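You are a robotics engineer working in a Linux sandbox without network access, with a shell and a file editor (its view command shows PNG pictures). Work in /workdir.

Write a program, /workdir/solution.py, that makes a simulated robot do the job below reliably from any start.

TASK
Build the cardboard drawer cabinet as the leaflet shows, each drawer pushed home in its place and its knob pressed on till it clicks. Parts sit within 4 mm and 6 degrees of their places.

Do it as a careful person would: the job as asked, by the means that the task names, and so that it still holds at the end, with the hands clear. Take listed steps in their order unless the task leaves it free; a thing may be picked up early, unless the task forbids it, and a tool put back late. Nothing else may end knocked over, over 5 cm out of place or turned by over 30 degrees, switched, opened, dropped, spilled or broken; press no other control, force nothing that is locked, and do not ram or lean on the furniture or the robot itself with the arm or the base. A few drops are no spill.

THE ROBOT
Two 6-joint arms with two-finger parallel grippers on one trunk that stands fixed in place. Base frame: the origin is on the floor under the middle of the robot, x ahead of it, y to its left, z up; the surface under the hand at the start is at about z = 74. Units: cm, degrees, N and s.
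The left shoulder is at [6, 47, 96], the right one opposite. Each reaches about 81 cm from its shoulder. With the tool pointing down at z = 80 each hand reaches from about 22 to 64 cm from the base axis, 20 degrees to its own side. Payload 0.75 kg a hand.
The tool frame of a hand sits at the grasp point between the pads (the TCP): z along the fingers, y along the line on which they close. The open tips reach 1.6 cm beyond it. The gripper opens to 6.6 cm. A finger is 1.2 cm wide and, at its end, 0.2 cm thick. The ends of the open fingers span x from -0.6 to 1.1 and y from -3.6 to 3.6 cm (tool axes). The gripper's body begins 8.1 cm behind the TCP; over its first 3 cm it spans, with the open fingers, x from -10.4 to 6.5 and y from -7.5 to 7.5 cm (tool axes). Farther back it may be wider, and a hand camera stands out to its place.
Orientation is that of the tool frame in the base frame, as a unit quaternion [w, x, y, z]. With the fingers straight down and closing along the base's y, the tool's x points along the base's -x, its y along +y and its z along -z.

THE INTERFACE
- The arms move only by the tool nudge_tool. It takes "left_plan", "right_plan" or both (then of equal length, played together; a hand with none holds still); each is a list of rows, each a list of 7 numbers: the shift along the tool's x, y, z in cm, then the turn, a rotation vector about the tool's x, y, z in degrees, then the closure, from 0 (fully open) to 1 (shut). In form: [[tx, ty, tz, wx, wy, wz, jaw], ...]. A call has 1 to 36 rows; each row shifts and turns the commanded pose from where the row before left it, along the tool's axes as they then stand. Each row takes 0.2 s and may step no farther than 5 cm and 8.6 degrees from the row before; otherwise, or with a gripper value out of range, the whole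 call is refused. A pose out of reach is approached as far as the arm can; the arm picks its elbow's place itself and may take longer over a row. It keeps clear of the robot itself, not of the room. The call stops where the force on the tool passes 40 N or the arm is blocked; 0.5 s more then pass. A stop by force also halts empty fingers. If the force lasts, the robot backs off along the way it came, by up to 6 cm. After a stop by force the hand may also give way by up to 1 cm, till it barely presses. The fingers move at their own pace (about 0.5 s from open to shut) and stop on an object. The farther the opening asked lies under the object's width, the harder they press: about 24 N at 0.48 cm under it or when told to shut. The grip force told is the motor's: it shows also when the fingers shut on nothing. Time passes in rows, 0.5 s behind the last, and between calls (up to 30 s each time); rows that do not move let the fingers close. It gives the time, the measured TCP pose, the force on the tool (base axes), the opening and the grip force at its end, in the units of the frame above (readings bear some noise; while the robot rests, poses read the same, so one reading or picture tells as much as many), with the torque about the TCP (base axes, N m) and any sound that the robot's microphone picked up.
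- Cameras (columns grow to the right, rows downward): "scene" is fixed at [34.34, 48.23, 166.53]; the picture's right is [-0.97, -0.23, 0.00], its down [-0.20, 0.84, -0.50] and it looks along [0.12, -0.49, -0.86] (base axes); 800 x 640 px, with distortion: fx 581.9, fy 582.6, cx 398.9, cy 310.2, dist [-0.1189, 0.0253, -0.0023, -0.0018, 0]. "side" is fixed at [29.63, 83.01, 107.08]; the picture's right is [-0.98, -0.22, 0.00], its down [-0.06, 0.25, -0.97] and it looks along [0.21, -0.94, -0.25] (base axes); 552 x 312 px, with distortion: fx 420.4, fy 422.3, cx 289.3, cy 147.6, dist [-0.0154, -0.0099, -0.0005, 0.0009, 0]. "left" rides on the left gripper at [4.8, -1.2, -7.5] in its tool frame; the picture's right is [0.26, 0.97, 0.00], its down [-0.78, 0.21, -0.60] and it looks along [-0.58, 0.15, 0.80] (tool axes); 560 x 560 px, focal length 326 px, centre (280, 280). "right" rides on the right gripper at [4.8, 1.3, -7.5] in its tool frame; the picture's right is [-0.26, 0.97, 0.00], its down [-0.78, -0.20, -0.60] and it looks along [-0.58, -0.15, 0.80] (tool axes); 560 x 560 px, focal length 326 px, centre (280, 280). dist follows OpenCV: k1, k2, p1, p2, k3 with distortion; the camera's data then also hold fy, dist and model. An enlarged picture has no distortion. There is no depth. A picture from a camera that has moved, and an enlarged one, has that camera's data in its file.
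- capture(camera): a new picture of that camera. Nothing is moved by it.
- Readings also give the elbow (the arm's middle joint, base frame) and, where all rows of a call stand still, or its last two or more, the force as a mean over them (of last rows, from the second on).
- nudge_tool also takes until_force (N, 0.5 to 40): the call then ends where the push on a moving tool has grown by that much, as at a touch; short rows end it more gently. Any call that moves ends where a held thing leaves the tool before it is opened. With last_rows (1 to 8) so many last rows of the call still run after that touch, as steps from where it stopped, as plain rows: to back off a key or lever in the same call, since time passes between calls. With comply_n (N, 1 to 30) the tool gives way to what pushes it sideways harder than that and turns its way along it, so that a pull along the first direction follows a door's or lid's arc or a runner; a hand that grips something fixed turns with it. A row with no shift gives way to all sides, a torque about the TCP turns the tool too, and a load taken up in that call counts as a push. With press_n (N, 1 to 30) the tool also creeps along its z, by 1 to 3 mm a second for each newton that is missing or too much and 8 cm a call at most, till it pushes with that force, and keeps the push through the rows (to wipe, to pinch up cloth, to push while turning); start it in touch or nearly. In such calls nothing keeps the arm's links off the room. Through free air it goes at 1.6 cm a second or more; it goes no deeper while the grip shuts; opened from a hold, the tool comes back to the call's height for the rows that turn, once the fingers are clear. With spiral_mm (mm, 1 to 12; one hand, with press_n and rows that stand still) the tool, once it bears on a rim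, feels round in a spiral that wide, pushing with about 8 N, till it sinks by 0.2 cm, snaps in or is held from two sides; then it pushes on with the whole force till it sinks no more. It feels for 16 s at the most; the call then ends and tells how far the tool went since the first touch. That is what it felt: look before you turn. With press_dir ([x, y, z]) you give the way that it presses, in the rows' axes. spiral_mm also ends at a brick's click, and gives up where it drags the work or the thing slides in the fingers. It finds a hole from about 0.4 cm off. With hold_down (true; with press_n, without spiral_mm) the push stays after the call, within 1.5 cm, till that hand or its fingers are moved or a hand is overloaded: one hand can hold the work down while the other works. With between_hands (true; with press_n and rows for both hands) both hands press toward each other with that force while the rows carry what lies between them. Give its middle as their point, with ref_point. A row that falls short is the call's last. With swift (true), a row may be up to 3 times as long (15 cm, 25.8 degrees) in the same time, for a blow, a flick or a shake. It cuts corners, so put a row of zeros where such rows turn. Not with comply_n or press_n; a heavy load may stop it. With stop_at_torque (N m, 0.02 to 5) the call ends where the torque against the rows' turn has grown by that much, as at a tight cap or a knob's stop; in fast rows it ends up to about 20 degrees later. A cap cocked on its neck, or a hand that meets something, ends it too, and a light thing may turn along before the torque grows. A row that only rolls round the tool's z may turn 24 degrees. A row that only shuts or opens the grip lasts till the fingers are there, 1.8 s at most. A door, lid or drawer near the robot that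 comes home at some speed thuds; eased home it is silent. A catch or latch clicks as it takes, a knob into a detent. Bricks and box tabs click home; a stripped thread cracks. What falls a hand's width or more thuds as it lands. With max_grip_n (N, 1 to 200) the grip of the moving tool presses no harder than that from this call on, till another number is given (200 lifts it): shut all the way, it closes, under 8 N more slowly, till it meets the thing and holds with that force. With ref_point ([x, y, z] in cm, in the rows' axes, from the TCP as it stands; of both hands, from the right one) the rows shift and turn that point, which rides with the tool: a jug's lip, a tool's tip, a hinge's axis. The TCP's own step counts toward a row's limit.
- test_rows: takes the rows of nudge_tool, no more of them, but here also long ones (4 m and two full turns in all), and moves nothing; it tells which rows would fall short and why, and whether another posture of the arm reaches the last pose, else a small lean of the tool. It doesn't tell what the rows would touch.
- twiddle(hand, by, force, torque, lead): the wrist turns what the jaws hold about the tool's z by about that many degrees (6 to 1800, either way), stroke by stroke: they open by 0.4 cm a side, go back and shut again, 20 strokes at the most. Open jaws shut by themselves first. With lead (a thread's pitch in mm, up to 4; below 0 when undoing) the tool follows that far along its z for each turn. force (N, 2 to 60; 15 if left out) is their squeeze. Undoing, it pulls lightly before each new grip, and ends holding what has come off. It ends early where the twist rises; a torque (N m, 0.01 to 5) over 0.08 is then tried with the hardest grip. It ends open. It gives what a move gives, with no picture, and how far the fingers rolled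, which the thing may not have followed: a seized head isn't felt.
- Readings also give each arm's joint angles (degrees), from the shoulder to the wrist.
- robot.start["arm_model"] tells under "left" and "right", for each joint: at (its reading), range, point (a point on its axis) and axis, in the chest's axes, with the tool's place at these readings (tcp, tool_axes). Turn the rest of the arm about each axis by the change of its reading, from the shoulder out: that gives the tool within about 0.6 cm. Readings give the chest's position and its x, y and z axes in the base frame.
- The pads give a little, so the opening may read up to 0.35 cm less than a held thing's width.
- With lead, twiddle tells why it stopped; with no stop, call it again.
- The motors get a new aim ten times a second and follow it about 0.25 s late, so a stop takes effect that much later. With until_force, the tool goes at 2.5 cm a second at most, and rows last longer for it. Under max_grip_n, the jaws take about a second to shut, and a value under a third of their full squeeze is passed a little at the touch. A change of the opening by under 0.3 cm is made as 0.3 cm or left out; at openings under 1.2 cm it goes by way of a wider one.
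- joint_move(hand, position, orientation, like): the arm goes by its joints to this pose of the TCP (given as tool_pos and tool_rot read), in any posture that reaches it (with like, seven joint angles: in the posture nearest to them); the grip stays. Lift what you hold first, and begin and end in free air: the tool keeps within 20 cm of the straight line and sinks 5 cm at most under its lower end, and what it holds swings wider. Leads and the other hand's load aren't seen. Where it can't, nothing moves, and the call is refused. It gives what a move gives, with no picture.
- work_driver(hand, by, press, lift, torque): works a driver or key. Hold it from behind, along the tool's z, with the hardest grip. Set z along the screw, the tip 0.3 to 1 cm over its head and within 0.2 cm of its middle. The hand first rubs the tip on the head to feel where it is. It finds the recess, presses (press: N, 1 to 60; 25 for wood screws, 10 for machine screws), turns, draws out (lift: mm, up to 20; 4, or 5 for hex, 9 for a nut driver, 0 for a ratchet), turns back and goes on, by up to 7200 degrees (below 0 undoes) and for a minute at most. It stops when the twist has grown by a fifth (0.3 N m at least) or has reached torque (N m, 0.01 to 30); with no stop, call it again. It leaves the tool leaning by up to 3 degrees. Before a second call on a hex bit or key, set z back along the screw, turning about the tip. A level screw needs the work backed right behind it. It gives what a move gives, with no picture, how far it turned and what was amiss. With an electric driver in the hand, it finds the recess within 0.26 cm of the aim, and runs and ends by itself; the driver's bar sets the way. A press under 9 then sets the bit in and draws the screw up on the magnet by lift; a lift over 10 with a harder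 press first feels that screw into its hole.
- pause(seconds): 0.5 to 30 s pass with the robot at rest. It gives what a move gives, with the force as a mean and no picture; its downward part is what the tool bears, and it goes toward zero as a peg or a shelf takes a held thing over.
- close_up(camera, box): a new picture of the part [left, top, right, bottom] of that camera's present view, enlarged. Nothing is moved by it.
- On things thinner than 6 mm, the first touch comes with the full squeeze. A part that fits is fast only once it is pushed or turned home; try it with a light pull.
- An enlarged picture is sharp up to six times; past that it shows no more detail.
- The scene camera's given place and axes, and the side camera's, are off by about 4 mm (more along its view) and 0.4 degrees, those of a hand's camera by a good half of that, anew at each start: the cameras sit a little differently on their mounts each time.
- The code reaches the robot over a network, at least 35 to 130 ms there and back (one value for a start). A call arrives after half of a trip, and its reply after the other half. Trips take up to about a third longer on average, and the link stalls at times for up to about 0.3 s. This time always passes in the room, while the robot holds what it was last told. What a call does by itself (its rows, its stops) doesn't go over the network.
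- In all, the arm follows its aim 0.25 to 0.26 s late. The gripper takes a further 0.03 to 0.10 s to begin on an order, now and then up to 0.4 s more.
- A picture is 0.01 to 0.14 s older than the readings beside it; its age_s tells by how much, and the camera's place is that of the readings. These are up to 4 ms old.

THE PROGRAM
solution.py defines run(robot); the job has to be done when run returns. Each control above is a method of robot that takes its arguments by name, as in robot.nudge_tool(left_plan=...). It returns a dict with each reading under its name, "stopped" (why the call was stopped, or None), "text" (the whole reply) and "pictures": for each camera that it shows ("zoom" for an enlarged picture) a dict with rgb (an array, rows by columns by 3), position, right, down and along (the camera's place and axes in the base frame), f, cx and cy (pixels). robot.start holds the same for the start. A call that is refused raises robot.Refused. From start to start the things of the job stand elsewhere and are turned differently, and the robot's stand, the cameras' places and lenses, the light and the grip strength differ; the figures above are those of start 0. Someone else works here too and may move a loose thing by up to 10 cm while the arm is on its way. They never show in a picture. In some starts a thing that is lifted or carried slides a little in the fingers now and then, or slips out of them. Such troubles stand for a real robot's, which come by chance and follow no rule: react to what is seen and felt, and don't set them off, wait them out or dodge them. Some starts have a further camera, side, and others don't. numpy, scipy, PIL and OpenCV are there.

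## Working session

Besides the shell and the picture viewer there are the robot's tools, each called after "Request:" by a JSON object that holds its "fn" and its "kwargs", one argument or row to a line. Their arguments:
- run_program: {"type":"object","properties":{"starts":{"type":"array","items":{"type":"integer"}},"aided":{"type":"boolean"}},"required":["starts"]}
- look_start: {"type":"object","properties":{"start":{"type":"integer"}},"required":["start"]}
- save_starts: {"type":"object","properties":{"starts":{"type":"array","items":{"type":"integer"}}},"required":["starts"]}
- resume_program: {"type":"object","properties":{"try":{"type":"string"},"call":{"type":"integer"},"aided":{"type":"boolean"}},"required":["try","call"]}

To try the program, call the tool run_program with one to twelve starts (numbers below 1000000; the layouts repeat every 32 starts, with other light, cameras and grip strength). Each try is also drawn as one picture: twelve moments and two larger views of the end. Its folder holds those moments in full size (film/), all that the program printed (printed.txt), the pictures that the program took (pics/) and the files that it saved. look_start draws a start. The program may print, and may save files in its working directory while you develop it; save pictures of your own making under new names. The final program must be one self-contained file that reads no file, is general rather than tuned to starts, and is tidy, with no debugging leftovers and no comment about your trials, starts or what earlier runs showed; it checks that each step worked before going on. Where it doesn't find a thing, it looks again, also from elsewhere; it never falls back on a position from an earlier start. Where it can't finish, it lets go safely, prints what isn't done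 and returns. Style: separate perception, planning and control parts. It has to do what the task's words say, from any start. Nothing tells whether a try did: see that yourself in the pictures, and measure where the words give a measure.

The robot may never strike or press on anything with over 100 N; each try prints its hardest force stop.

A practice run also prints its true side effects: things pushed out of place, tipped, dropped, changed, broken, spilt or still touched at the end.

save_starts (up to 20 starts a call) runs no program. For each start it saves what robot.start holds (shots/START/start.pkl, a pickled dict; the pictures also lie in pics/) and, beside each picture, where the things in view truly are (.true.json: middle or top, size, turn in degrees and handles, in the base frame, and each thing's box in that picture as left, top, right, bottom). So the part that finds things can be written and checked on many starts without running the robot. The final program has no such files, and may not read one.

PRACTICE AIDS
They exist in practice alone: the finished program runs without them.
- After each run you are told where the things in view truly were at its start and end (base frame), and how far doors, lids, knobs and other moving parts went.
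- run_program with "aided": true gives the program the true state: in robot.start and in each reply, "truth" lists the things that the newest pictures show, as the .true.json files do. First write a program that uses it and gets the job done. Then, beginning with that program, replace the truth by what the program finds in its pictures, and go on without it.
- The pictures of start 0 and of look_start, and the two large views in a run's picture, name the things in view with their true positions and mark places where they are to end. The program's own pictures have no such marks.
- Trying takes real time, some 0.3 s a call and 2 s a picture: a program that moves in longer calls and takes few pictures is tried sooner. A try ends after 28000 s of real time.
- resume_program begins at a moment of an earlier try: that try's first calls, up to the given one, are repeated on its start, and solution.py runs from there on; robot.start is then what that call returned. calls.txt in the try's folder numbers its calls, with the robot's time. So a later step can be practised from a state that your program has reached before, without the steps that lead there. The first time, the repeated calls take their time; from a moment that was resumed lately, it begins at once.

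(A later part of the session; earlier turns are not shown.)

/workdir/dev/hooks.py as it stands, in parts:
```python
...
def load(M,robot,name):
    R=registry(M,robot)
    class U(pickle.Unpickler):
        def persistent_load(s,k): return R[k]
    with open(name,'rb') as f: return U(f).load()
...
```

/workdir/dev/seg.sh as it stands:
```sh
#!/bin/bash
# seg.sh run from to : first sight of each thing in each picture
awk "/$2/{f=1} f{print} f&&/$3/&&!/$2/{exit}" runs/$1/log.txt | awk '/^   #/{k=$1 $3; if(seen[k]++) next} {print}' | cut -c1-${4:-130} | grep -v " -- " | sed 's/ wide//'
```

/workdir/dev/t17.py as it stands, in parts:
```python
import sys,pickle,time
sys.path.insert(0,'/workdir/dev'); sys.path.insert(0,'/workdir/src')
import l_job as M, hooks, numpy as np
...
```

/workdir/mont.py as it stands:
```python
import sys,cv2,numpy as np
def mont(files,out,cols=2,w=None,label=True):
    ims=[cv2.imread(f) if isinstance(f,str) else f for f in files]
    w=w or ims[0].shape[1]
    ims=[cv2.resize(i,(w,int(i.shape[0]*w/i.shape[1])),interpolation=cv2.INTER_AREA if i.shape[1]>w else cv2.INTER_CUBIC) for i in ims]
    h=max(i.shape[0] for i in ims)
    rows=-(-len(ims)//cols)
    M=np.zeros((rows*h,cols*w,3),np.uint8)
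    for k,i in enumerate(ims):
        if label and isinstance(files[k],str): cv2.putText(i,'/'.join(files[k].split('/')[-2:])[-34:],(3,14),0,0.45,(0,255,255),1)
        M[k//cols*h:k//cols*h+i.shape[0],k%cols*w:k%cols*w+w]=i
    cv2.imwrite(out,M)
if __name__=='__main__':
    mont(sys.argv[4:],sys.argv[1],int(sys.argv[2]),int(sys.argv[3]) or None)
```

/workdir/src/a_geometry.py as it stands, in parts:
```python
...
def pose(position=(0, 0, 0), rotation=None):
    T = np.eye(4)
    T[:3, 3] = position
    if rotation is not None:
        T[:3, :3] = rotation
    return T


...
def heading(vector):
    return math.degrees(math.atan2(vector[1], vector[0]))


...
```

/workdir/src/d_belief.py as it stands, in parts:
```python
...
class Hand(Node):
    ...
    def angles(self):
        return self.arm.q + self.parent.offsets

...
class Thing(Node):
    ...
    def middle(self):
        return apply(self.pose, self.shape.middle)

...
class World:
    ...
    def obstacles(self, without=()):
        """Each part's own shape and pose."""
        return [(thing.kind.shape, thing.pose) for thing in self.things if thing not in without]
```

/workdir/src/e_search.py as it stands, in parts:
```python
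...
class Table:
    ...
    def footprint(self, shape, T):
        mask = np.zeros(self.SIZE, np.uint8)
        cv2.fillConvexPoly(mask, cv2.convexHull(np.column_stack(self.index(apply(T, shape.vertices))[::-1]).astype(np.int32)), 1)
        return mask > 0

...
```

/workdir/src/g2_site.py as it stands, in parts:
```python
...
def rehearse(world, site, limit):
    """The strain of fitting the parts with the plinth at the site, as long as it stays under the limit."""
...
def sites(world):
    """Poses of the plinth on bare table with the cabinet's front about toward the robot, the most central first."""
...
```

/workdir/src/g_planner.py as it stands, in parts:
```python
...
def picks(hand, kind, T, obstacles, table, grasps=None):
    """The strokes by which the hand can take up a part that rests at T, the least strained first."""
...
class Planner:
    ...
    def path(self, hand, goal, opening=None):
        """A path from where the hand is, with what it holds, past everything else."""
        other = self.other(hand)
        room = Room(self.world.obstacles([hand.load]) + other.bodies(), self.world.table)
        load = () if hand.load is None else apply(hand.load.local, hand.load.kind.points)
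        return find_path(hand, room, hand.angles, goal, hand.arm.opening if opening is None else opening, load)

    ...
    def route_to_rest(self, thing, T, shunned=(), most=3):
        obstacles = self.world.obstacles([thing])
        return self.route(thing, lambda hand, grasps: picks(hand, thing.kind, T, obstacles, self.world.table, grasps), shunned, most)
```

```bash
cd /workdir; dev/seg.sh 020_start14 "== roof t=572" "== roof t=658" 400 | sed 's/  */ /g' | cut -c1-120 | sed -n '/call=492/,/call=500/p' | grep "roof\|adv\|back\|wall" | head -24; awk '$1>=490 && $1<=506' runs/020_start14/moves.txt | cut -c1-200| sed 's/  */ /g'
```

```text
 advance from [-0.01 0.03 0.77 0. ] call=492
 #243 scene back s0.60 n139 c0.91 ok [ 0.05 -0.01 0. ] [ 0. 0.5 -0.1]
 #241 right roof(held) s0.61 n402 c0.75 ok [ 0.05 -0. 0.01] [ 0. -0.1 0.1]
 #242 left roof(held) s0.61 n175 c0.64 ok [-0.04 0. -0.01] [-0. 0.2 -0.1]
 #243 scene roof(held) s0.55 n199 c0.92 ok [-0.02 -0.08 -0.02] [-0.2 0.2 0. ]
 advanced to [0.28 0.01 0.61 0. ] turn [ 0.7 -0.3 0. ] short 0.73 asked [0. 0.02 0.15]
 advance from [0.28 0.01 0.61 0. ] call=496
 #246 scene back s0.54 n124 c0.90 ok [-0.11 -0.05 0.02] [ 0. -1.1 -0.4]
 #244 right roof(held) s0.60 n410 c0.77 ok [0.01 0.04 0.02] [ 0. -0.2 0. ]
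 #245 left roof(held) s0.59 n178 c0.61 ok [-0.01 -0.01 -0.02] [-0.1 0.3 -0. ]
 #246 scene roof(held) s0.49 n196 c0.92 ok [-0. -0.04 -0.01] [-0.3 0.1 0. ]
 advanced to [ 0.15 -0.14 0.61 0. ] turn [ 0.6 -0.3 -0.1] short 0.71 asked [-0.17 0.02 0.15]
 advance from [ 0.15 -0.14 0.61 0. ] call=500
490 left n 2 q [ -39.5 51.5 44.8 -32.1 62.1 -118.7] dq [ 0.3 0.3 -0.5 -0.3 0.4 -0.1] lead [ 0.2 -1.4 3.4 -0.3 -1.4 0.6] at [50. -1.3 90.9] F [-0.5, 0.5, 0.0]
491 left n 2 q [ -39.5 51.5 45.1 -32.5 61.9 -118.1] dq [ 0. 0. 0.3 -0.3 -0.2 0.6] lead [-0.2 -2.7 3. 0. -1.3 1.1] at [49.9 -1.4 90.7] F [-2.1, 2.0, -2.0]
492 left n 2 q [ -39.5 51.5 45.1 -32. 61.9 -117.8] dq [-0.1 -0. -0. 0.5 -0. 0.2] lead [-0.2 -3.1 3. 0.2 -1.3 0.9] at [50. -1.3 90.7] F [5.0, -3.8, -2.5]
493 left n 4 q [ -39.5 51.4 45.9 -32.6 60.4 -116.7] dq [-0. -0.1 0.8 -0.6 -1.5 1.1] lead [-0.1 -1.3 3.3 -0. -0.9 0.7] at [50.1 -1.5 90.5] F [1.1, -0.8, 3.1]
497 left n 5 q [ -39.5 50.8 46.9 -32.9 60. -116. ] dq [ 0.3 -0.3 0.6 -0.4 -0.1 0.8] lead [ 0.3 -1.1 2.9 -0.1 -0.8 0.6] at [50. -1.4 90.5] F [5.0, -4.7, 4.5]
501 left n 5 q [ -39.1 50.8 47. -33.5 60.1 -116.1] dq [ 0.6 0.3 -0.4 -0.8 0.3 0.1] lead [ 0.1 -1.1 2.9 0.5 -1. 1. ] at [50.2 -1.2 90.6] F [5.6, -4.4, 5.1]
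505 left n 4 q [ -39.1 49.9 46.1 -32.7 60.5 -117.2] dq [ 0.2 -0.6 -1.5 0.7 0.7 -1. ] lead [-0.1 -2.8 2. -0.1 -0.9 0.6] at [50.4 -1.2 92. ] F [-0.8, 0.2, -4.7]
506 left n 2 q [ -39.6 49.9 46.4 -32.3 60.7 -117.4] dq [-0.5 -0.1 0.3 0.4 0.2 -0.2] lead [-0.1 -1.3 3. 0.1 -1. 0.5] at [50. -1.4 91.8] F [4.0, -2.7, 0.1]
```

```bash
cd /workdir; dev/seg.sh 020_start12 "== straighten roof t=1148" "== blue knob" 700 | grep -v "settle\|#" | sed 's/  */ /g' | cut -c1-620 | head -24; awk '$1>=849 && $1<=861' runs/020_start12/moves.txt | cut -c1-200| sed 's/  */ /g'
```

```text
== straighten roof t=1148 call=837 real=2472
 straighten roof t=1148 call=837 real=2472
 post_watcher roof t=1153 call=838 real=2476
 watcher ['left', 'right'] [ 49. 16. 109.]
 close_on right roof t=1168 call=848 real=2496
 shut 1.29 of 1.34 off [-0.04 0. 0.07]
 advance from [0.23 0.92 0.05 0. ] call=851
 advanced to [0.38 0.5 0.07 0. ] turn [ 0.4 -0.1 -0.3] short 0.13 asked [ 0. -0.05 0.05]
 inspect roof roof t=1177 call=857 real=2517
!! SETBACK the roof does not sit in its place t=1177 call=861
 TRUTH plinth [50.8, -2.4, 75.7] -92.0 wall[ 9.8 -0.3 11. ] y-1 t176; wall[ 3.4 -0.2 11. ] y-1 t4; wall[-3. -0. 11.] y-1 t4; wall[-9.4 0.1 11. ] y-1 t4; wall[ 9.5 -0.6 4.8] y-1 t180; wall[ 0. -0.5 4.8] y-1 t0; wall[-9.6 -0.4 4.8] y-1 t0; back[0. 4.8 7.9] y-1 t3; deck[ 0. -0.3 8.1] y-1 t0; roof[ 0.4 0.6 14.8] y-1 t0; blue[-4.8 -1.1 4.6] y0 t90; green[ 4.8 -1.1 4.6] y0 t90; red[-6.4 -1.2 10.8] y1 t90; yellow[ 0.1 -3.1 10.8] y1 t90
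 BELIEF deck[0.02 0.31 0.02] back[-0.08 0.32 0.02] green[-0.04 -0.07 0.17] yellow[ 0.08 -2.47 0.05] red[-0.03 -0.08 0.11] blue[-0.12 -0.02 0.13]
== push yellow drawer home t=1177 call=861 real=2521
 push_home yellow drawer t=1177 call=861 real=2521
 post_watcher yellow drawer t=1183 call=862 real=2526
 watcher ['right', 'left'] [ 33. -15. 106.]
 inspect yellow drawer yellow drawer t=1203 call=878 real=2561
 built at [ 0.03 -5.03 3.32]
 TRUTH plinth [50.8, -2.4, 75.7] -92.0 wall[ 9.8 -0.2 11. ] y-1 t176; wall[ 3.4 -0.1 11. ] y-1 t4; wall[-3. 0.2 11. ] y-1 t4; wall[-9.4 0.1 11. ] y-1 t4; wall[ 9.6 -0.6 4.8] y-1 t180; wall[ 0. -0.5 4.8] y-1 t0; wall[-9.6 -0.4 4.8] y-1 t0; back[0. 5. 7.9] y0 t5; deck[ 0. -0.3 8.1] y-1 t0; roof[ 0.5 0.9 14.8] y0 t0; blue[-4.8 -1.1 4.6] y0 t90; green[ 4.8 -1.1 4.6] y0 t90; red[-6.4 -1.1 10.8] y1 t90; yellow[ 0. -0.8 10.8] y1 t90
 BELIEF deck[ 0.03 0.38 -0. ] back[-0.03 0.48 0.02] green[-0.04 -0.07 0.17] yellow[-0.1 -0.15 0.13] red[-0.03 -0.08 0.11] blue[-0.12 -0.02 0.13]
== roof t=1203 call=882 real=2568
 route pick r w1.34 tilt30 c0.3 | fit r w1.34 tilt30 c0.3 0.1s
 pick roof t=1203 call=882 real=2568
 close_on right roof t=1214 call=888 real=2582
849 right n 1 q [ 37.1 49.1 46.8 22.9 66.7 -57.1] dq [ 0. 0. -0.1 -0.1 -0.1 -0. ] lead [ 0.2 -0. -0.2 0.1 -0.2 0.5] at [51.6 -3.6 90.4] F [-6.5, -5.4, 0.3]
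852 right n 6 q [ 37.3 47.5 49.9 23.2 65.1 -57.2] dq [ 0.2 -1.3 2.5 0.2 -1.6 -0.1] lead [ 0.7 -1.3 0.7 0.3 -0.2 0.6] at [51.1 -3.7 90.4] F [10.4, 6.9, 2.6]
856 right n 1 q [ 37.3 47.5 49.8 23. 65.1 -57.1] dq [ 0. 0.2 -0.4 -0.1 0.1 0.2] lead [ 0.6 -1.3 0.8 0.4 -0.2 0.5] at [51.1 -3.7 90.5] F [-1.0, -0.3, -0.9]
857 right n 7 q [ 35.6 42.2 52.7 22.9 69. -57.3] dq [-1.7 -5.3 2.9 -0.2 3.9 -0.2] lead [-0.2 -1.6 0. 0.2 0.1 0. ] at [50.6 -6.1 93.9] F [6.9, 5.2, -0.6]
```

```bash
cd /workdir; cat > dev/t18.py <<'E'
import sys,pickle,time
sys.path.insert(0,'/workdir/dev'); sys.path.insert(0,'/workdir/src')
import l_job as M, hooks, numpy as np, cv2
class R:
    start=None
job,c,n=hooks.load(M,R(),sys.argv[1])
W=job.world; tb=W.table
t=time.time(); S=M.sites(W); print(len(S),'sites',[(T[0,3],T[1,3],round(M.heading(T[:3,0]))) for T in S[:10]])
im=np.repeat((tb.bare*120)[...,None],3,2).astype(np.uint8)
for th in W.things: im[tb.footprint(th.shape,th.pose)]+=np.array([0,100,0],np.uint8)
im=cv2.resize(im[::-1,::-1],None,fx=4,fy=4,interpolation=cv2.INTER_NEAREST); cv2.imwrite('v/t.png',im)
for th in W.things:
    if th.kind not in (M.WALL,): print(th.kind.name,th.middle.round(1),round(M.heading(th.pose[:3,0])))
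for T in S[:6]: print(T[:2,3],round(M.heading(T[:3,0])),job.planner.route_to_rest(W.plinth,T,most=1) is not None,M.rehearse(W,T,200))
E
OMP_NUM_THREADS=1 python dev/t18.py runs/020_start21/ck_set_out_plinth_38.pkl; python mont.py v/m.png 2 640 v/t.png runs/020_start21/film/$(ls runs/020_start21/film | tail -1); grep -n "class Table" -A62 src/*.py | cut -d- -f3- | cut -c1-200
```

```text
706 sites [(np.float64(50.0), np.float64(-6.0), -90), (np.float64(52.0), np.float64(-6.0), -90), (np.float64(50.0), np.float64(-7.0), -90), (np.float64(52.0), np.float64(-7.0), -90), (np.float64(50.0), np.float64(-8.0), -90), (np.float64(52.0), np.float64(-8.0), -90), (np.float64(50.0), np.float64(-9.0), -90), (np.float64(52.0), np.float64(-9.0), -90), (np.float64(50.0), np.float64(-6.0), -80), (np.float64(52.0), np.float64(-6.0), -80)]
plinth [54.2 -9.1 75.8] 45
green drawer [ 45.7 -34.6  79.1] -87
red drawer [ 38.  -40.9  79.1] -87
white drawer [ 31.3 -24.2  78.7] -89
deck [ 61.1 -45.1  75.9] -94
yellow drawer [ 38.3 -50.2  79.1] -88
blue drawer [ 45.9 -45.7  79.1] 75
back [58.7 20.8 80.8] -178
knob [ 37.  -22.9  75.1] 2
knob [ 25.8 -35.6  75.3] 104
roof [35.6 20.7 76.1] -89
[50. -6.] -90 False 25.36467701544997
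[52. -6.] -90 False 28.17719750811662
[50. -7.] -90 False 26.397517236725392
[52. -7.] -90 False 28.672957062548345
[50. -8.] -90 False 27.871601608180956
[52. -8.] -90 False 30.86528802183682
src/e_search.py:12:class Table:
    """A map of where the table's top is known to be bare."""

    CELL, CORNER, SIZE = 0.5, np.array([10.0, -80.0]), (140, 300)

    def __init__(self):
        self.cells = np.moveaxis(np.indices(self.SIZE), 0, -1) * self.CELL + self.CORNER
        self.bare = np.zeros(self.SIZE, bool)
        self.right = -60.0

    def take(self, views):
        """Marks what the views show of the table's own colour."""
        for view in views:
            points = apply(inverse(view.pose), np.pad(self.cells, ((0, 0), (0, 0), (0, 1)), constant_values=TABLE_TOP))
            pixels = view.project(points).astype(np.float32)
            seen = is_teal(cv2.remap(view.level(0), pixels, None, cv2.INTER_LINEAR)) & view.inside(pixels) & (points[..., 2] > 5)
            self.bare |= ndimage.binary_opening(seen, iterations=2)
        self.right = min(self.right, self.cells[0, self.bare.sum(0) > 20, 1].min(initial=0))

    def index(self, points):
        return tuple(np.clip(np.rint((points[..., :2] - self.CORNER) / self.CELL).astype(int), 0, np.array(self.SIZE) - 1).T)

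    def is_bare(self, points):
        return self.bare[self.index(points)]

    def footprint(self, shape, T):
        mask = np.zeros(self.SIZE, np.uint8)
        cv2.fillConvexPoly(mask, cv2.convexHull(np.column_stack(self.index(apply(T, shape.vertices))[::-1]).astype(np.int32)), 1)
        return mask > 0

    def room_at(self, obstacles):
        """For each cell how far it is from anything but bare table."""
        free = self.bare.copy()
        for shape, T in obstacles:
            free &= ~self.footprint(shape, T)
        return ndimage.distance_transform_edt(free) * self.CELL

    def free_spots(self, obstacles, radius):
        room = self.room_at(obstacles)
        good = (room > radius) & (self.cells[..., 0] < 62) & (np.abs(self.cells[..., 1]) < 55)
        spots = []
        for spot in self.cells[good][np.argsort(-room[good], kind="stable")]:
            if all(np.linalg.norm(spot - other) > 6 for other in spots):
                spots.append(spot)
        return spots[:14]


GOOD_SUPPORT, GOOD_COLOUR, FEWEST_POINTS = 0.3, 0.3, 20


def colour_miss(seen, paints):
    """How deep in shade a paint would be to look as bright as the seen tone, and by how many spreads its hue then differs."""
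    shade = np.log(paints.mean(-1) / np.maximum(np.exp(seen[..., 0]) - 12, 4))
    wanted = shaded(paints, shade)[..., 1:]
    scatter = 0.05 + 0.04 * shade.clip(0, 1) + 0.07 * np.linalg.norm(wanted, axis=-1)
    return shade, np.linalg.norm(seen[..., 1:] - wanted, axis=-1) / scatter, scatter


def likeness(seen, paints):
    """From 0 to 1, how well tones agree with paints in any light or shade. Deep shade between brown parts makes any of them browner."""
    shade, miss, _ = colour_miss(seen, paints)
    browned = (shade > 1.2) & (paints[..., 0] > 1.2 * paints[..., 2]) & (seen[..., 1:] > tone(paints)[..., 1:]).all(-1)
    bell = np.exp(-0.5 * ((miss / 1.8) ** 2 + (np.minimum(shade + 0.45, 0) / 0.25) ** 2 + (np.maximum(shade - 1.9, 0) / 0.4) ** 2))
```

View /workdir/v/m.png

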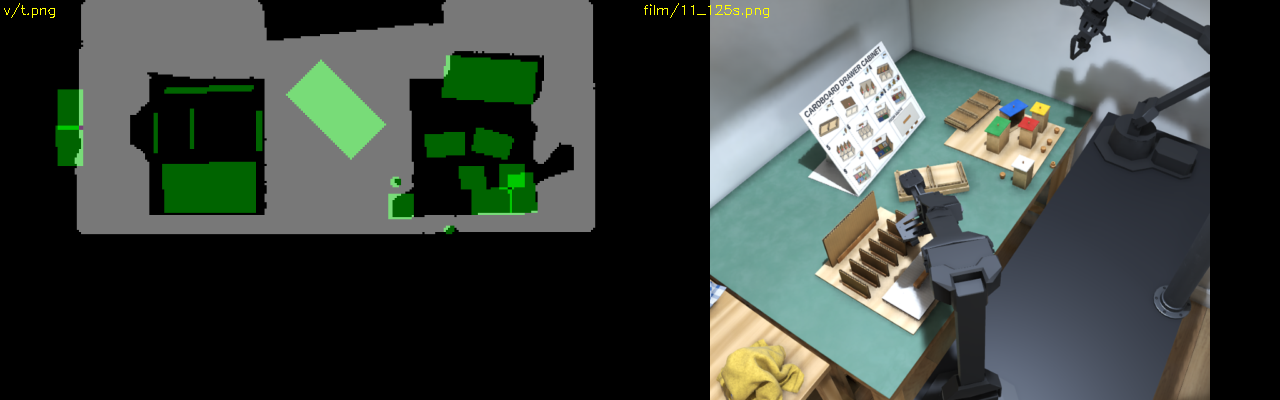

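```bash
cd /workdir; grep -v "settle" runs/020_start21/log.txt | sed 's/  */ /g' | cut -c1-110 | grep -v "^ #.*\(drawer\|deck\|roof\|plinth\)" | head -60; cat >> dev/t18.py <<'E'
for h in W.hands.values():
    print(h.side,[(round(s.cost,1),np.degrees(s.angles[1]).round()) for s in M.picks(h,M.PLINTH,W.plinth.pose,W.obstacles([W.plinth]),tb)])
    print(h.side,[(round(s.cost,1)) for s in M.picks(h,M.PLINTH,S[0],W.obstacles([W.plinth]),tb)])
E
OMP_NUM_THREADS=1 python dev/t18.py runs/020_start21/ck_set_out_plinth_38.pkl | tail -4
```

```text
== find parts t=0 call=0 real=0
 found plinth [55.1 -9.3 76. ] margin 191
 found green drawer [ 46.8 -35.2 78.9] margin 56
 found red drawer [ 39. -41.6 79. ] margin 26
 found white drawer [ 32. -24.2 79.1] margin 20
 found deck [ 62. -45.2 76.2] margin 32
 found yellow drawer [ 39.4 -50.9 78.8] margin 11
 found blue drawer [ 46.7 -45.9 78.8] margin 12
 found roof [41.2 15.6 75.9] margin 5
 calibrate left t=6 call=7 real=119
 visit t=49 call=13 real=132
 calibrate right t=56 call=16 real=139
 visit t=66 call=22 real=152
 visit t=70 call=24 real=157
 visit t=72 call=26 real=161
 found wall [48.7 33.3 77.2] margin inf
 found back [58.6 21.1 80.3] margin inf
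 found wall [48.8 9.4 77.2] margin inf
 found wall [48.7 25.3 77.1] margin inf
 found wall [54.3 53.4 74.3] margin inf
 found wall [45.7 53.4 74.5] margin inf
 found wall [ 34.4 -52.7 74.4] margin inf
 found wall [ 32.4 -45.5 74.5] margin inf
 found knob [ 37.1 -23. 75. ] margin 13
 found knob [ 25.9 -35.9 75.3] margin 4
 TRUTH plinth [54.0, -9.4, 75.7] 45.0 
 BELIEF 
== set out plinth t=78 call=29 real=313
 visit t=78 call=29 real=313
 #16 left wall s0.83 n106 c0.96 ok [0.74 0.39 0.15] [ 0.4 -1.5 -0.1]
 #16 left wall s0.71 n78 c0.70 ok [-0.61 -0.25 -0.2 ] [-0.2 0.4 0.1]
 #16 left back s0.63 n223 c0.92 ok [-0. 0.33 0.66] [ 0.3 -3. -0.2]
 hunt roof t=112 call=31 real=333
 #17 scene back s0.50 n206 c0.92 ok [ 0.1 -0.04 0.05] [-1.1 1.1 0.5]
 #17 scene wall s0.76 n149 c0.97 ok [-0.09 -0.19 -0.14] [-0.4 -0.8 -0. ]
 surprise 32
 #17 scene wall s0.78 n148 c0.97 ok [ 0.11 -0.03 -0.45] [-0.3 -1.1 0.3]
 #19 scene back s0.59 n154 c0.93 ok [ 0. -0.02 0.05] [-0.6 0.4 -0. ]
 #20 scene back s0.61 n141 c0.92 ok [-0.01 -0.02 0.02] [-0.2 0.2 -0. ]
 #19 scene wall s0.79 n126 c0.97 ok [-0.03 -0.07 -0.12] [-0.2 -0.8 0.1]
 #20 scene wall s0.73 n102 c0.96 ok [-0. -0.02 -0.08] [ 0. -0.7 0.1]
 #20 scene wall s0.42 n112 c0.66 ok [-0.07 -0.16 -0.02] [-0.3 -0.3 -0.1]
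 #20 scene wall s0.42 n112 c0.66 ok [-0.09 -0.15 -0.02] [-0.4 -0.5 -0.1]
 #20 scene wall s0.45 n148 c0.67 ok [ 0.05 -0.3 0.11] [ 0.7 -1.1 0.7]
 #18 scene wall s0.76 n66 c0.46 ok [-0.02 -0.04 -0.01] [ 0.1 -0.2 -0. ]
 #19 scene wall s0.77 n58 c0.50 ok [0.02 0.02 0.02] [-0. -0.3 -0. ]
 #18 scene wall s0.47 n132 c0.50 ok [0.19 0.06 0.13] [-0.9 -0. -0.1]
 #19 scene wall s0.48 n112 c0.55 ok [ 0.09 -0.07 -0.02] [-0. -0.2 -0.1]
 #18 scene knob s0.75 n28 c0.78 ok [-0.1 0.03 0.06] [-0.1 0.4 -0.7]
 #19 scene knob s0.79 n28 c0.77 ok [-0. 0.02 0.04] [ 0. -0.1 -0.4]
 #18 scene knob s0.60 n58 c0.80 ok [ 0.33 -0.02 -0.03] [-0.6 -1.6 -1.3]
 #19 scene knob s0.60 n54 c0.80 ok [ 0.04 -0.01 -0.08] [-0.1 -0.7 -0.6]
 visit t=115 call=36 real=347
 #21 left wall s0.89 n114 c0.96 ok [-0.04 0.12 -0.01] [0.1 0.3 0.2]
 #21 left wall s0.62 n113 c0.79 ok [ 0.13 -0.33 -0.02] [0.8 0. 0.4]
 #21 left back s0.65 n171 c0.89 ok [-0.05 0.02 -0.4 ] [ 1. -0.9 -0.2]
 surprise 36
 #21 left back s0.73 n170 c0.89 ok [-0.23 0.08 -0.49] [ 1.1 -2.2 -0.3]
 found roof [35.6 20.7 76.1] margin 1
 route NONE 0.0s
left []
left []
right []
right [np.float64(0.5), np.float64(0.5), np.float64(0.7), np.float64(0.7), np.float64(1.2), np.float64(1.4), np.float64(3.6), np.float64(4.0)]
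```

```bash
cd /workdir; sed -n 75,199p src/e2_eyes.py
```

```text
    def overview(self, cameras, area):
        """Enlarged views from fixed cameras that together cover an area of the table."""
        (x0, y0), (x1, y1) = area
        cuts = np.linspace(y0, y1, 2 + int((y1 - y0) / 44))
        tiles = [np.mgrid[x0:x1:4j, a:b:4j, TABLE_TOP : TABLE_TOP + 8 : 2j].reshape(3, -1).T for a, b in itertools.pairwise(cuts)]
        return list(filter(None, [self.shoot(camera, tile, 1.0) for camera in cameras for tile in tiles]))

    def blockers(self, view, thing):
        """All else that may hide the thing, in the camera's axes."""
        world = self.world
        others = [other for other in world.things if other is not thing]
        bodies = [(other.shape, other.pose) for other in others if not other.firm]
        back = inverse(view.pose)
        return [(shape, back @ T) for shape, T in bodies + view.arms]

    def sight(self, view, thing, doubt=None):
        """Fits the thing near where it is believed to be (within the given doubt, or the belief's), without changing the belief."""
        belief = self.world.belief
        T, slopes = belief.relative(self.world.cameras[view.camera], thing)
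        doubt = (belief.doubt(slopes) if doubt is None else doubt) + carried(spread(0.06, 0.3), pose(-thing.shape.middle))
        blockers = in_the_way(thing.shape, T, self.blockers(self.restamp(view), thing))
        fit = fit_shape(view, thing.shape, T, doubt, blockers)
        if fit.count < FEWEST_POINTS:
            return Sight(False, False, fit)
        colour = colour_agreement(view, thing.shape, fit.pose, blockers)
        return Sight(True, fit.support > GOOD_SUPPORT and (colour > GOOD_COLOUR or fit.count * (fit.support - GOOD_SUPPORT) > 25), fit, colour)

    def accept(self, view, node, fit, middle, floor=1.0, size_doubt=0.0):
        """Takes in a fit. The doubt about the apparent size, as a share, is one about the distance."""
        belief = self.world.belief
        T, slopes = belief.relative(self.world.cameras[view.camera], node)
        farther = size_doubt * np.pad(middle - inverse(T)[:3, 3], (0, 3))
        noise = floor**2 * carried(spread(0.025, 0.12), pose(-middle)) + np.outer(farther, farther)
        surprise = belief.fuse(slopes, *fit.evidence(T, noise))
        self.restamp(view)
        return surprise

    def check(self, view, thing, doubt=None):
        """Updates the belief if the thing shows where it should."""
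        sight = self.sight(view, thing, doubt)
        if sight.found:
            sight.surprise = self.accept(view, thing, sight.fit, thing.shape.middle, size_doubt=0.07 * (thing.kind is KNOB))
        return sight

    def measure(self, views, thing, leeway):
        """Updates the belief from views of one moment. If the thing fits much better elsewhere within the leeway (a covariance),
        it is taken to have moved there. Returns whether it was found, or None if it is not in view."""
        belief, before = self.world.belief, self.world.belief.save()
        sights = {view: sight for view in views if view.shows(thing) > 0.1 and (sight := self.check(view, thing)).in_view}
        if not sights:
            return None
        if agreement(sights.values()) < 0.43 or any(sight.surprise > 30 or not sight.found for sight in sights.values()):
            bar, best, believed = max(agreement(sights.values()) + 0.1, 0.42), belief.save(), thing.local
            caution = 0.006 * min(400 / sum(sight.fit.count for sight in sights.values()), 1)
            twins = [(other.shape, other.pose) for other in self.world.things if other.kind is thing.kind and other is not thing]
            for first in sorted(sights, key=lambda view: sights[view].fit.support - 0.001 * sights[view].fit.count)[:2]:
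                belief.restore(before)
                thing.loosen(leeway)
                allowed = belief.covariance[thing.columns, thing.columns] + spread(0.05, 0.3)
                again = {view: self.check(view, thing) for view in sorted(sights, key=lambda view: view is not first)}
                again[first] = self.sight(first, thing) if len(again) > 1 else again[first]
                step = step_between(believed, thing.local)
                if agreement(again.values()) > bar + caution * min(step @ np.linalg.solve(allowed, step), 30) and has_room(thing.kind, thing.pose, twins):
                    bar, best, sights = agreement(again.values()), belief.save(), again
            belief.restore(best)
        found = [view for view, sight in sights.items() if sight.found]
        if found and not thing.certain:
            self.tell_apart(found, thing, [sights[view].fit for view in found])
        return bool(found) and agreement(sights.values()) > GOOD_SUPPORT - 0.03

    def tell_apart(self, views, thing, fits):
        """Weighs the fits against the thing's look-alikes, and turns the thing round if one of them is better."""
        shape, leads = thing.shape, 0.0
        doubt = carried(spread(0.15, 1.5), pose(-shape.middle))
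        for view, fit in zip(views, fits):
            blockers = in_the_way(shape, fit.pose, self.blockers(self.restamp(view), thing))
            merits = np.array([fit_shape(view, shape, fit.pose @ move, doubt, blockers).merit for move in [np.eye(4), *thing.kind.lookalikes]])
            leads += merits[1:] - merits[0]
        clear = min(1.1 * shape.radius, 7.0)
        thing.certain = abs(max(leads)) > clear
        if max(leads) > 0.6 * clear:
            thing.shift_by(thing.kind.lookalikes[np.argmax(leads)], doubt)
            for view in views:
                self.check(view, thing)

    def check_fingers(self, view):
        """Learns from the open fingers how the hand's camera sits."""
        hand = self.world.hands[view.camera]
        T, slopes = self.world.belief.relative(self.world.cameras[view.camera], hand)
        fit = fit_shape(view, Shape(finger_tips(hand.arm.opening)), T, self.world.belief.doubt(slopes) + spread(0.03, 0.1))
        if fit.support > 0.35:
            self.accept(view, hand, fit, FINGERTIP, 2.0)

    def look_for(self, models, views, area):
        """Searches the views for the models and adds what is found to the world."""
        world = self.world
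        for view in views:
            view.pose = world.cameras[view.camera].pose if view.camera in self.fixed else view.pose
        search = Search(views, world.obstacles())
        for group in ([model for model in models if model is not KNOB], [model for model in models if model is KNOB]):
            for find in search.find_all(group, *area):
                for kind, T in RACKED if find.model is RACK else [(find.model, np.eye(4))]:
                    self.adopt(kind, find.pose @ T, carried(find.covariance, T), find.margin, views)

    def find_cabinet(self, views, area):
        """Searches the views for the plinth with all that is built on it; it is taken not to have been turned round."""
        plinth = self.world.plinth
        parts = [plinth, *self.world.built()]
        model = Model("cabinet", [solid.placed(inverse(plinth.pose) @ part.pose) for part in parts for solid in part.kind.shape.solids], [Z])
        find = Search(views, self.world.obstacles(parts)).find(model, *area)
        if find is not None:
            across = find.pose[:3, 0] * np.sign(find.pose[:3, 0] @ plinth.pose[:3, 0])
            T = flat_pose(*find.pose[:2, 3], TABLE_TOP, heading(across))
            plinth.reset(None, T, resting_doubt(PLINTH, T, 0.6, 2.0))

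    def adopt(self, kind, T, covariance, margin, views):
        """Adds a part that was found. What fixed cameras alone have seen of it shares their error."""
        near = covariance + carried(spread(0.15, 1.0), pose(-kind.shape.middle))
        fixed = all(view.camera in self.fixed for view in views)
        if kind is PLINTH:
            T, near = flat_pose(*T[:2, 3], TABLE_TOP, heading(T[:3, 0])), resting_doubt(kind, T, 0.6, 1.5)
        thing = self.world.add(kind, T, near + resting_doubt(kind, T, 2.0 if fixed else 0.3, 1.0))
        thing.certain = not kind.lookalikes or (margin > min(4 * kind.shape.radius, 14) and kind is not ROOF)
        for view in views if fixed else ():
            self.check(view, thing, near)
```

```bash
cd /workdir; cat src/e1_search.py; python mont.py v/m.png 3 430 runs/020_start21/o/001.jpg runs/020_start21/o/002.jpg runs/020_start21/o/003.jpg
```

```text
from e_search import *  # dev

# =============================================================================
# Perception, part 4: searching the table for a part in several views at once
# =============================================================================


def sphere_points(count):
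    k = np.arange(count) + 0.5
    z, around = 1 - 2 * k / count, k * math.pi * (3 - math.sqrt(5))
    return np.column_stack([np.sqrt(1 - z**2) * np.cos(around), np.sqrt(1 - z**2) * np.sin(around), z])


SIGHT_LINES, SKETCH_POINTS, SKETCH_DISTANCE = sphere_points(160).astype(np.float32), 90, 60.0


@functools.cache
class Sketches:
    """For each sight line, points spread over the faces and over the edges that show of a shape.
    Every third of the face points lies just outside of the outline instead."""

    def __init__(self, shape):
        self.shape, self.rng = shape, np.random.default_rng(0)
        eyes = [frame(shape.middle + SKETCH_DISTANCE * line, -line, np.cross(line, (0.3, 0.5, 0.8))) for line in SIGHT_LINES]
        self.points, self.planes, areas = map(np.array, zip(*map(self.faces, eyes)))
        self.edges = np.array([self.outline(eye) for eye in eyes], np.float32)
        self.weights = areas / areas.mean()
        self.paints, self.paint_of = np.unique(shape.paints, axis=0, return_inverse=True)

    def spread_over(self, items):
        return self.rng.permutation(items[np.linspace(0, len(items) - 1, SKETCH_POINTS).astype(int)])

    def faces(self, eye):
        corners, rim = apply(inverse(eye), self.shape.vertices), min(0.4 * self.shape.radius, 1.0) / SKETCH_DISTANCE
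        low, high = (corners[:, :2] / corners[:, 2:]).min(0) - rim, (corners[:, :2] / corners[:, 2:]).max(0) + rim
        grid = (np.indices((26, 26)).reshape(2, -1).T + self.rng.uniform(size=(26 * 26, 2))) / 26
        rays = np.pad(low + grid * (high - low), ((0, 0), (0, 1)), constant_values=1) @ eye[:3, :3].T
        reach, plane = self.shape.cast(eye[:3, 3], rays)
        hits, misses = np.flatnonzero(np.isfinite(reach)), np.flatnonzero(np.isinf(reach))
        gaps, nearest = cKDTree(rays[hits]).query(rays[misses])
        reach[misses], plane[misses] = reach[hits[nearest]], plane[hits[nearest]]
        chosen = self.spread_over(hits)
        chosen[2::3] = self.rng.choice(misses[gaps < 1.3 * rim], SKETCH_POINTS // 3)
        return np.float32(eye[:3, 3] + rays[chosen] * reach[chosen, None]), plane[chosen], np.prod(high - low) * len(hits)

    def outline(self, eye):
        ends = self.shape.ends[showing_edges(self.shape, eye[:3, 3])]
        runs = ends[:, 1] - ends[:, 0]
        lengths = np.linalg.norm(np.cross(runs, eye[:3, 2]), axis=1)
        edge = np.sort(self.rng.choice(len(ends), 500, p=lengths / lengths.sum()))
        points = ends[edge, 0] + self.rng.uniform(0.05, 0.95, (500, 1)) * runs[edge]
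        chosen = self.spread_over(np.flatnonzero(self.shape.cast(eye[:3, 3], points - eye[:3, 3], 0.02)[0] >= 1))
        return np.concatenate([points[chosen], points[chosen] + 0.1 * unit(runs[edge[chosen]])])


def paint_density(seen, paints, lit):
    """How likely tones are for paints on faces that look up (lit = 1) or aside (lit = 0)."""
    def bell(x, middle, width):
        return np.exp(-0.5 * ((x - middle) / width) ** 2) / (2.5 * width)

    shade, miss, scatter = colour_miss(seen, paints)
    brightness = 0.7 * lit * bell(shade, 0.03, 0.14) + (1 - 0.7 * lit) * bell(shade, 1.0, 0.55)
    return brightness * np.exp(-0.5 * miss**2) / (2 * math.pi * scatter**2)


def edge_maps(tones):
    """For eight directions, how much more of an edge runs that way near each pixel than is usual around there."""
    dx, dy = (cv2.Sobel(tones, cv2.CV_32F, *order, scale=1 / 8) for order in ((1, 0), (0, 1)))
    across = [np.linalg.norm(math.cos(a) * dy - math.sin(a) * dx, axis=2) for a in np.arange(8) * math.pi / 8]
    clean = [np.maximum(across[k] - 1.3 * across[(k + 4) % 8], 0) ** 2 for k in range(8)]
    near = [cv2.GaussianBlur(cv2.dilate(c / (c + 0.035**2), np.ones((3, 3))), (0, 0), 1.0) for c in clean]
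    return np.array([m - 0.6 * cv2.GaussianBlur(m, (0, 0), 8) - 0.15 for m in near])


class Evidence:
    """A view at half size that tells how much better a shape would explain its pixels than what is known so far."""

    def __init__(self, view, bodies):
        self.view, self.tones, self.ratios = view, view.level(1), {}
        self.edges, self.bare = edge_maps(self.tones), is_teal(self.tones)
        cells = np.clip((self.tones - np.float32([2.5, -1.6, -1.6])) / 0.08, 0, 39).astype(int)
        counts = np.zeros((40, 40, 40))
        np.add.at(counts, tuple(cells.reshape(-1, 3).T), 1 / (cells[..., 0].size * 0.08**3))
        self.background = ndimage.gaussian_filter(counts, (1.5, 0.6, 0.6))[tuple(np.moveaxis(cells, -1, 0))] + 0.3
        self.depth = np.full(self.tones.shape[:2], 1e4, np.float32)
        self.explain(view.arms + bodies)

    def explain(self, bodies):
        """Takes in things (base frame) that are known to be there."""
        back, (rows, columns) = inverse(self.view.pose), self.depth.shape
        pixels = np.moveaxis(np.indices(self.depth[::2, ::2].shape)[::-1], 0, -1) * 4.0
        paints, normals, depth = (a.repeat(2, 0).repeat(2, 1)[:rows, :columns] for a in render(self.view, pixels, [(shape, back @ T) for shape, T in bodies]))
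        front = depth < self.depth
        self.background[front] += np.nan_to_num(paint_density(self.tones[front], paints[front], normals[front][:, 2] > 0.7))
        self.edges[:, ndimage.binary_dilation(front, iterations=2)] *= 0.4
        self.depth, self.ratios = np.minimum(self.depth, depth), {}

    def ratio(self, paint, lit):
        if (paint, lit) not in self.ratios:
            odds = paint_density(self.tones, np.float32(paint), lit) / self.background
            self.ratios[paint, lit] = np.log(np.where(self.bare, 0.1, 0.6) + 0.8 * np.minimum(odds, 50)).astype(np.float32)
        return self.ratios[paint, lit]

    def cells(self, points, poses):
        """Row, column and visibility of each pose's points, and their pixels."""
        points = points @ poses[:, :3, :3].transpose(0, 2, 1) + poses[:, None, :3, 3]
        pixels = self.view.project(points)
        u, v = np.moveaxis((pixels.clip(0, self.view.size - 2) / 2 + 0.5).astype(int), -1, 0)
        return v, u, self.view.inside(pixels) & (points[..., 2] > 2) & (points[..., 2] < self.depth[v, u] + 0.5), pixels

    def score(self, shape, poses, count):
        """The evidence for each pose of the shape from so many of its face points (with all of them, from its edges too), and the share that shows."""
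        sketches, seen = Sketches(shape), (inverse(self.view.pose) @ poses).astype(np.float32)
        line = np.argmax((inverse(seen)[:, :3, 3] - np.float32(shape.middle)) @ SIGHT_LINES.T, axis=1)
        planes = sketches.planes[line, :count]
        maps = np.array([[self.ratio(tuple(paint), lit) for lit in (0, 1)] for paint in sketches.paints])
        lit = np.take_along_axis(poses[:, 2, :3] @ shape.planes[:, :3].T > 0.7, planes, axis=1)
        v, u, shows, _ = self.cells(sketches.points[line, :count], seen)
        ratios = maps[sketches.paint_of[planes], lit.astype(int), v, u] * shows
        ratios[:, 2::3] = -1.5 * np.maximum(ratios[:, 2::3], 0)
        score = 1.5 * ratios.mean(1)
        if count == SKETCH_POINTS:
            v, u, shows, pixels = self.cells(sketches.edges[line], seen)
            runs = pixels[:, count:] - pixels[:, :count]
            way = np.rint(np.arctan2(runs[..., 1], runs[..., 0]) * 8 / math.pi).astype(int) % 8
            score += 6 * (self.edges[way, v[:, :count], u[:, :count]] * shows[:, :count]).mean(1)
        return score * np.sqrt(sketches.weights[line]), shows.mean(1)


@dataclass
class Find:
    """A thing as several views agree on it; margin is by how much it beats its look-alikes."""

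    model: Model
    pose: np.ndarray
    covariance: np.ndarray
    merit: float = -math.inf
    good: bool = False
    margin: float = math.inf


def has_room(model, T, bodies):
    """Whether the model lies above the table and clear of the bodies."""
    points, middle = apply(T, model.points), apply(T, model.shape.middle)
    if points[:, 2].min() < TABLE_TOP - 1.5:
        return False
    for shape, other in bodies:
        if np.linalg.norm(apply(other, shape.middle) - middle) < shape.radius + model.shape.radius:
            local = apply(inverse(other), (points + middle) / 2)
            if np.mean(np.all((local > shape.low - 0.3) & (local < shape.high + 0.3), axis=1)) > 0.35:
                return False
    return True


class Search:
    def __init__(self, views, bodies):
        self.views, self.bodies = views, list(bodies)
        self.evidence = [Evidence(view, self.bodies) for view in views]

    def explain(self, shape, T):
        self.bodies.append((shape, T))
        for evidence in self.evidence:
            evidence.explain([(shape, T)])

    def score(self, shape, poses, count=SKETCH_POINTS):
        batches = [np.sum([evidence.score(shape, poses[i : i + 4000], count) for evidence in self.evidence], axis=0) for i in range(0, len(poses), 4000)]
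        score, shown = np.concatenate(batches, axis=1)
        return score / np.maximum(shown, 1) ** 0.7 - 3 * np.maximum(0.4 - shown, 0)

    def may_hold(self, points):
        """Which points show in some view, and in none with the bare table behind them."""
        cells = [(evidence, *evidence.cells(points, inverse(evidence.view.pose)[None])[:3]) for evidence in self.evidence]
        return np.any([shows for *_, shows in cells], axis=0)[0] & ~np.any([shows & evidence.bare[v, u] for evidence, v, u, shows in cells], axis=0)[0]

    def guesses(self, shape, rest, low, high, count):
        """Distinct poses of the shape, resting that way between the corners low and high, that look likely."""
        rng = np.random.default_rng(0)
        pitch = float(np.clip(shape.radius / 4, 0.5, 2.0))
        spots = np.mgrid[low[0] : high[0] : pitch, low[1] : high[1] : pitch].reshape(2, -1).T
        yaws = np.arange(0, 360, 90 if shape.radius < 2 else 20 if shape.radius < 8 else 10)

        def poses(states):
            T = np.repeat(np.eye(4)[None], len(states), axis=0)
            T[:, :3, :3], T[:, :3, 3] = about(2, states[:, 3] * DEG), states[:, :3]
            return T @ rest

        def ranked(states, points):
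            return states[np.argsort(-self.score(shape, poses(states), points))]

        def distinct(states, count):
            chosen = []
            while len(chosen) < count and len(states):
                chosen.append(states[0])
                gaps = states - states[0]
                turned = np.abs((gaps[:, 3] + 180) % 360 - 180) * DEG * 0.4 * max(shape.radius - 1.6, 0)
                states = states[np.hypot(gaps[:, 0], gaps[:, 1]) + turned > 2 * pitch]
            return np.array(chosen)

        spots = np.pad(spots, ((0, 0), (0, 1)), constant_values=(TABLE_TOP + TRAY_TOP) / 2)
        spots = spots[self.may_hold(spots + apply(rest, shape.middle))]
        if len(spots) == 0:
            return np.zeros((0, 4, 4))
        states = np.column_stack([np.repeat(spots, len(yaws), axis=0), np.tile(yaws, len(spots))])
        states = ranked(ranked(states, 24)[:3000], 75)
        for scale, seeds in ((1.0, 40), (0.5, 20), (0.25, 2 * count)):
            states = distinct(states, max(seeds, count))
            tries = states[:, None] + scale * rng.normal(size=(len(states), 80, 4)) * [0.5 * pitch, 0.5 * pitch, 0.2, 8] * (np.arange(80) > 0)[:, None]
            tries[..., 2] = tries[..., 2].clip(TABLE_TOP, TRAY_TOP)
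            states = ranked(tries.reshape(-1, 4), SKETCH_POINTS)
        return poses(distinct(states, count))

    def verify(self, model, T):
        """Fits the model in view after view, the closest first."""
        def closeness(view):
            seen = apply(inverse(view.pose) @ T, shape.vertices)
            return np.mean(view.inside(view.project(seen)) & (seen[:, 2] > 2)) * view.f / max(seen[:, 2].mean(), 1)

        shape, fits, colours = model.shape, [], []
        covariance = resting_doubt(model, T, 0.6, 6, 0.25, min(40 / shape.radius, 6))
        for view in sorted((view for view in self.views if closeness(view) > 1), key=closeness, reverse=True)[:4]:
            back = inverse(view.pose)
            blockers = in_the_way(shape, back @ T, [(other, back @ at) for other, at in self.bodies + view.arms])
            noise = carried(spread(0.3, 0.7), pose(-shape.middle))
            fit = fit_shape(view, shape, back @ T, covariance + noise, blockers)
            if fit.count >= FEWEST_POINTS:
                fits.append(fit)
                colours.append(colour_agreement(view, shape, fit.pose, blockers))
                if fit.support > GOOD_SUPPORT:
                    information, pull = fit.evidence(back @ T, noise)
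                    covariance = np.linalg.inv(np.linalg.inv(covariance) + information)
                    T = moved(T, covariance @ pull)
                elif len(fits) == 1 and fit.support < GOOD_SUPPORT - 0.08:
                    break
        if not fits:
            return Find(model, T, covariance)
        support, colour = np.average([[fit.support for fit in fits], colours], axis=1, weights=[fit.count for fit in fits])
        merit = sum(fit.merit for fit in fits) + 0.5 * shape.radius * self.score(shape, T[None])[0]
        return Find(model, T, covariance, merit, support > 0.4 and colour > GOOD_COLOUR and merit > 5.5 and has_room(model, T, self.bodies))

    def find(self, model, low, high):
        """The best find between the corners, or None."""
        guesses = np.concatenate([self.guesses(model.shape, rest, low, high, 5) for rest in model.rests])
        if len(guesses) == 0:
            return None
        finds = [self.verify(model, T) for T in guesses[np.argsort(-self.score(model.shape, guesses))[:10]]]
        best = max((find for find in finds if find.good), key=lambda find: find.merit, default=None)
        if best is None or not model.lookalikes:
            return best
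        rivals = sorted([best, *(self.verify(model, best.pose @ move) for move in model.lookalikes)], key=lambda find: -find.merit)
        return replace(rivals[0], margin=rivals[0].merit - rivals[1].merit)

    def find_all(self, models, low, high):
        """Yields as many of the models as can be found, the clearest first; each one found helps to find the rest."""
        models = list(models)
        while finds := [find for model in dict.fromkeys(models) if (find := self.find(model, low, high))]:
            finds.sort(key=lambda find: -find.merit / find.model.shape.radius)
            for find in finds:
                if find is finds[0] or (find.merit > 5 * find.model.shape.radius and has_room(find.model, find.pose, self.bodies)):
                    models.remove(find.model)
                    self.explain(find.model.shape, find.pose)
                    yield find
```

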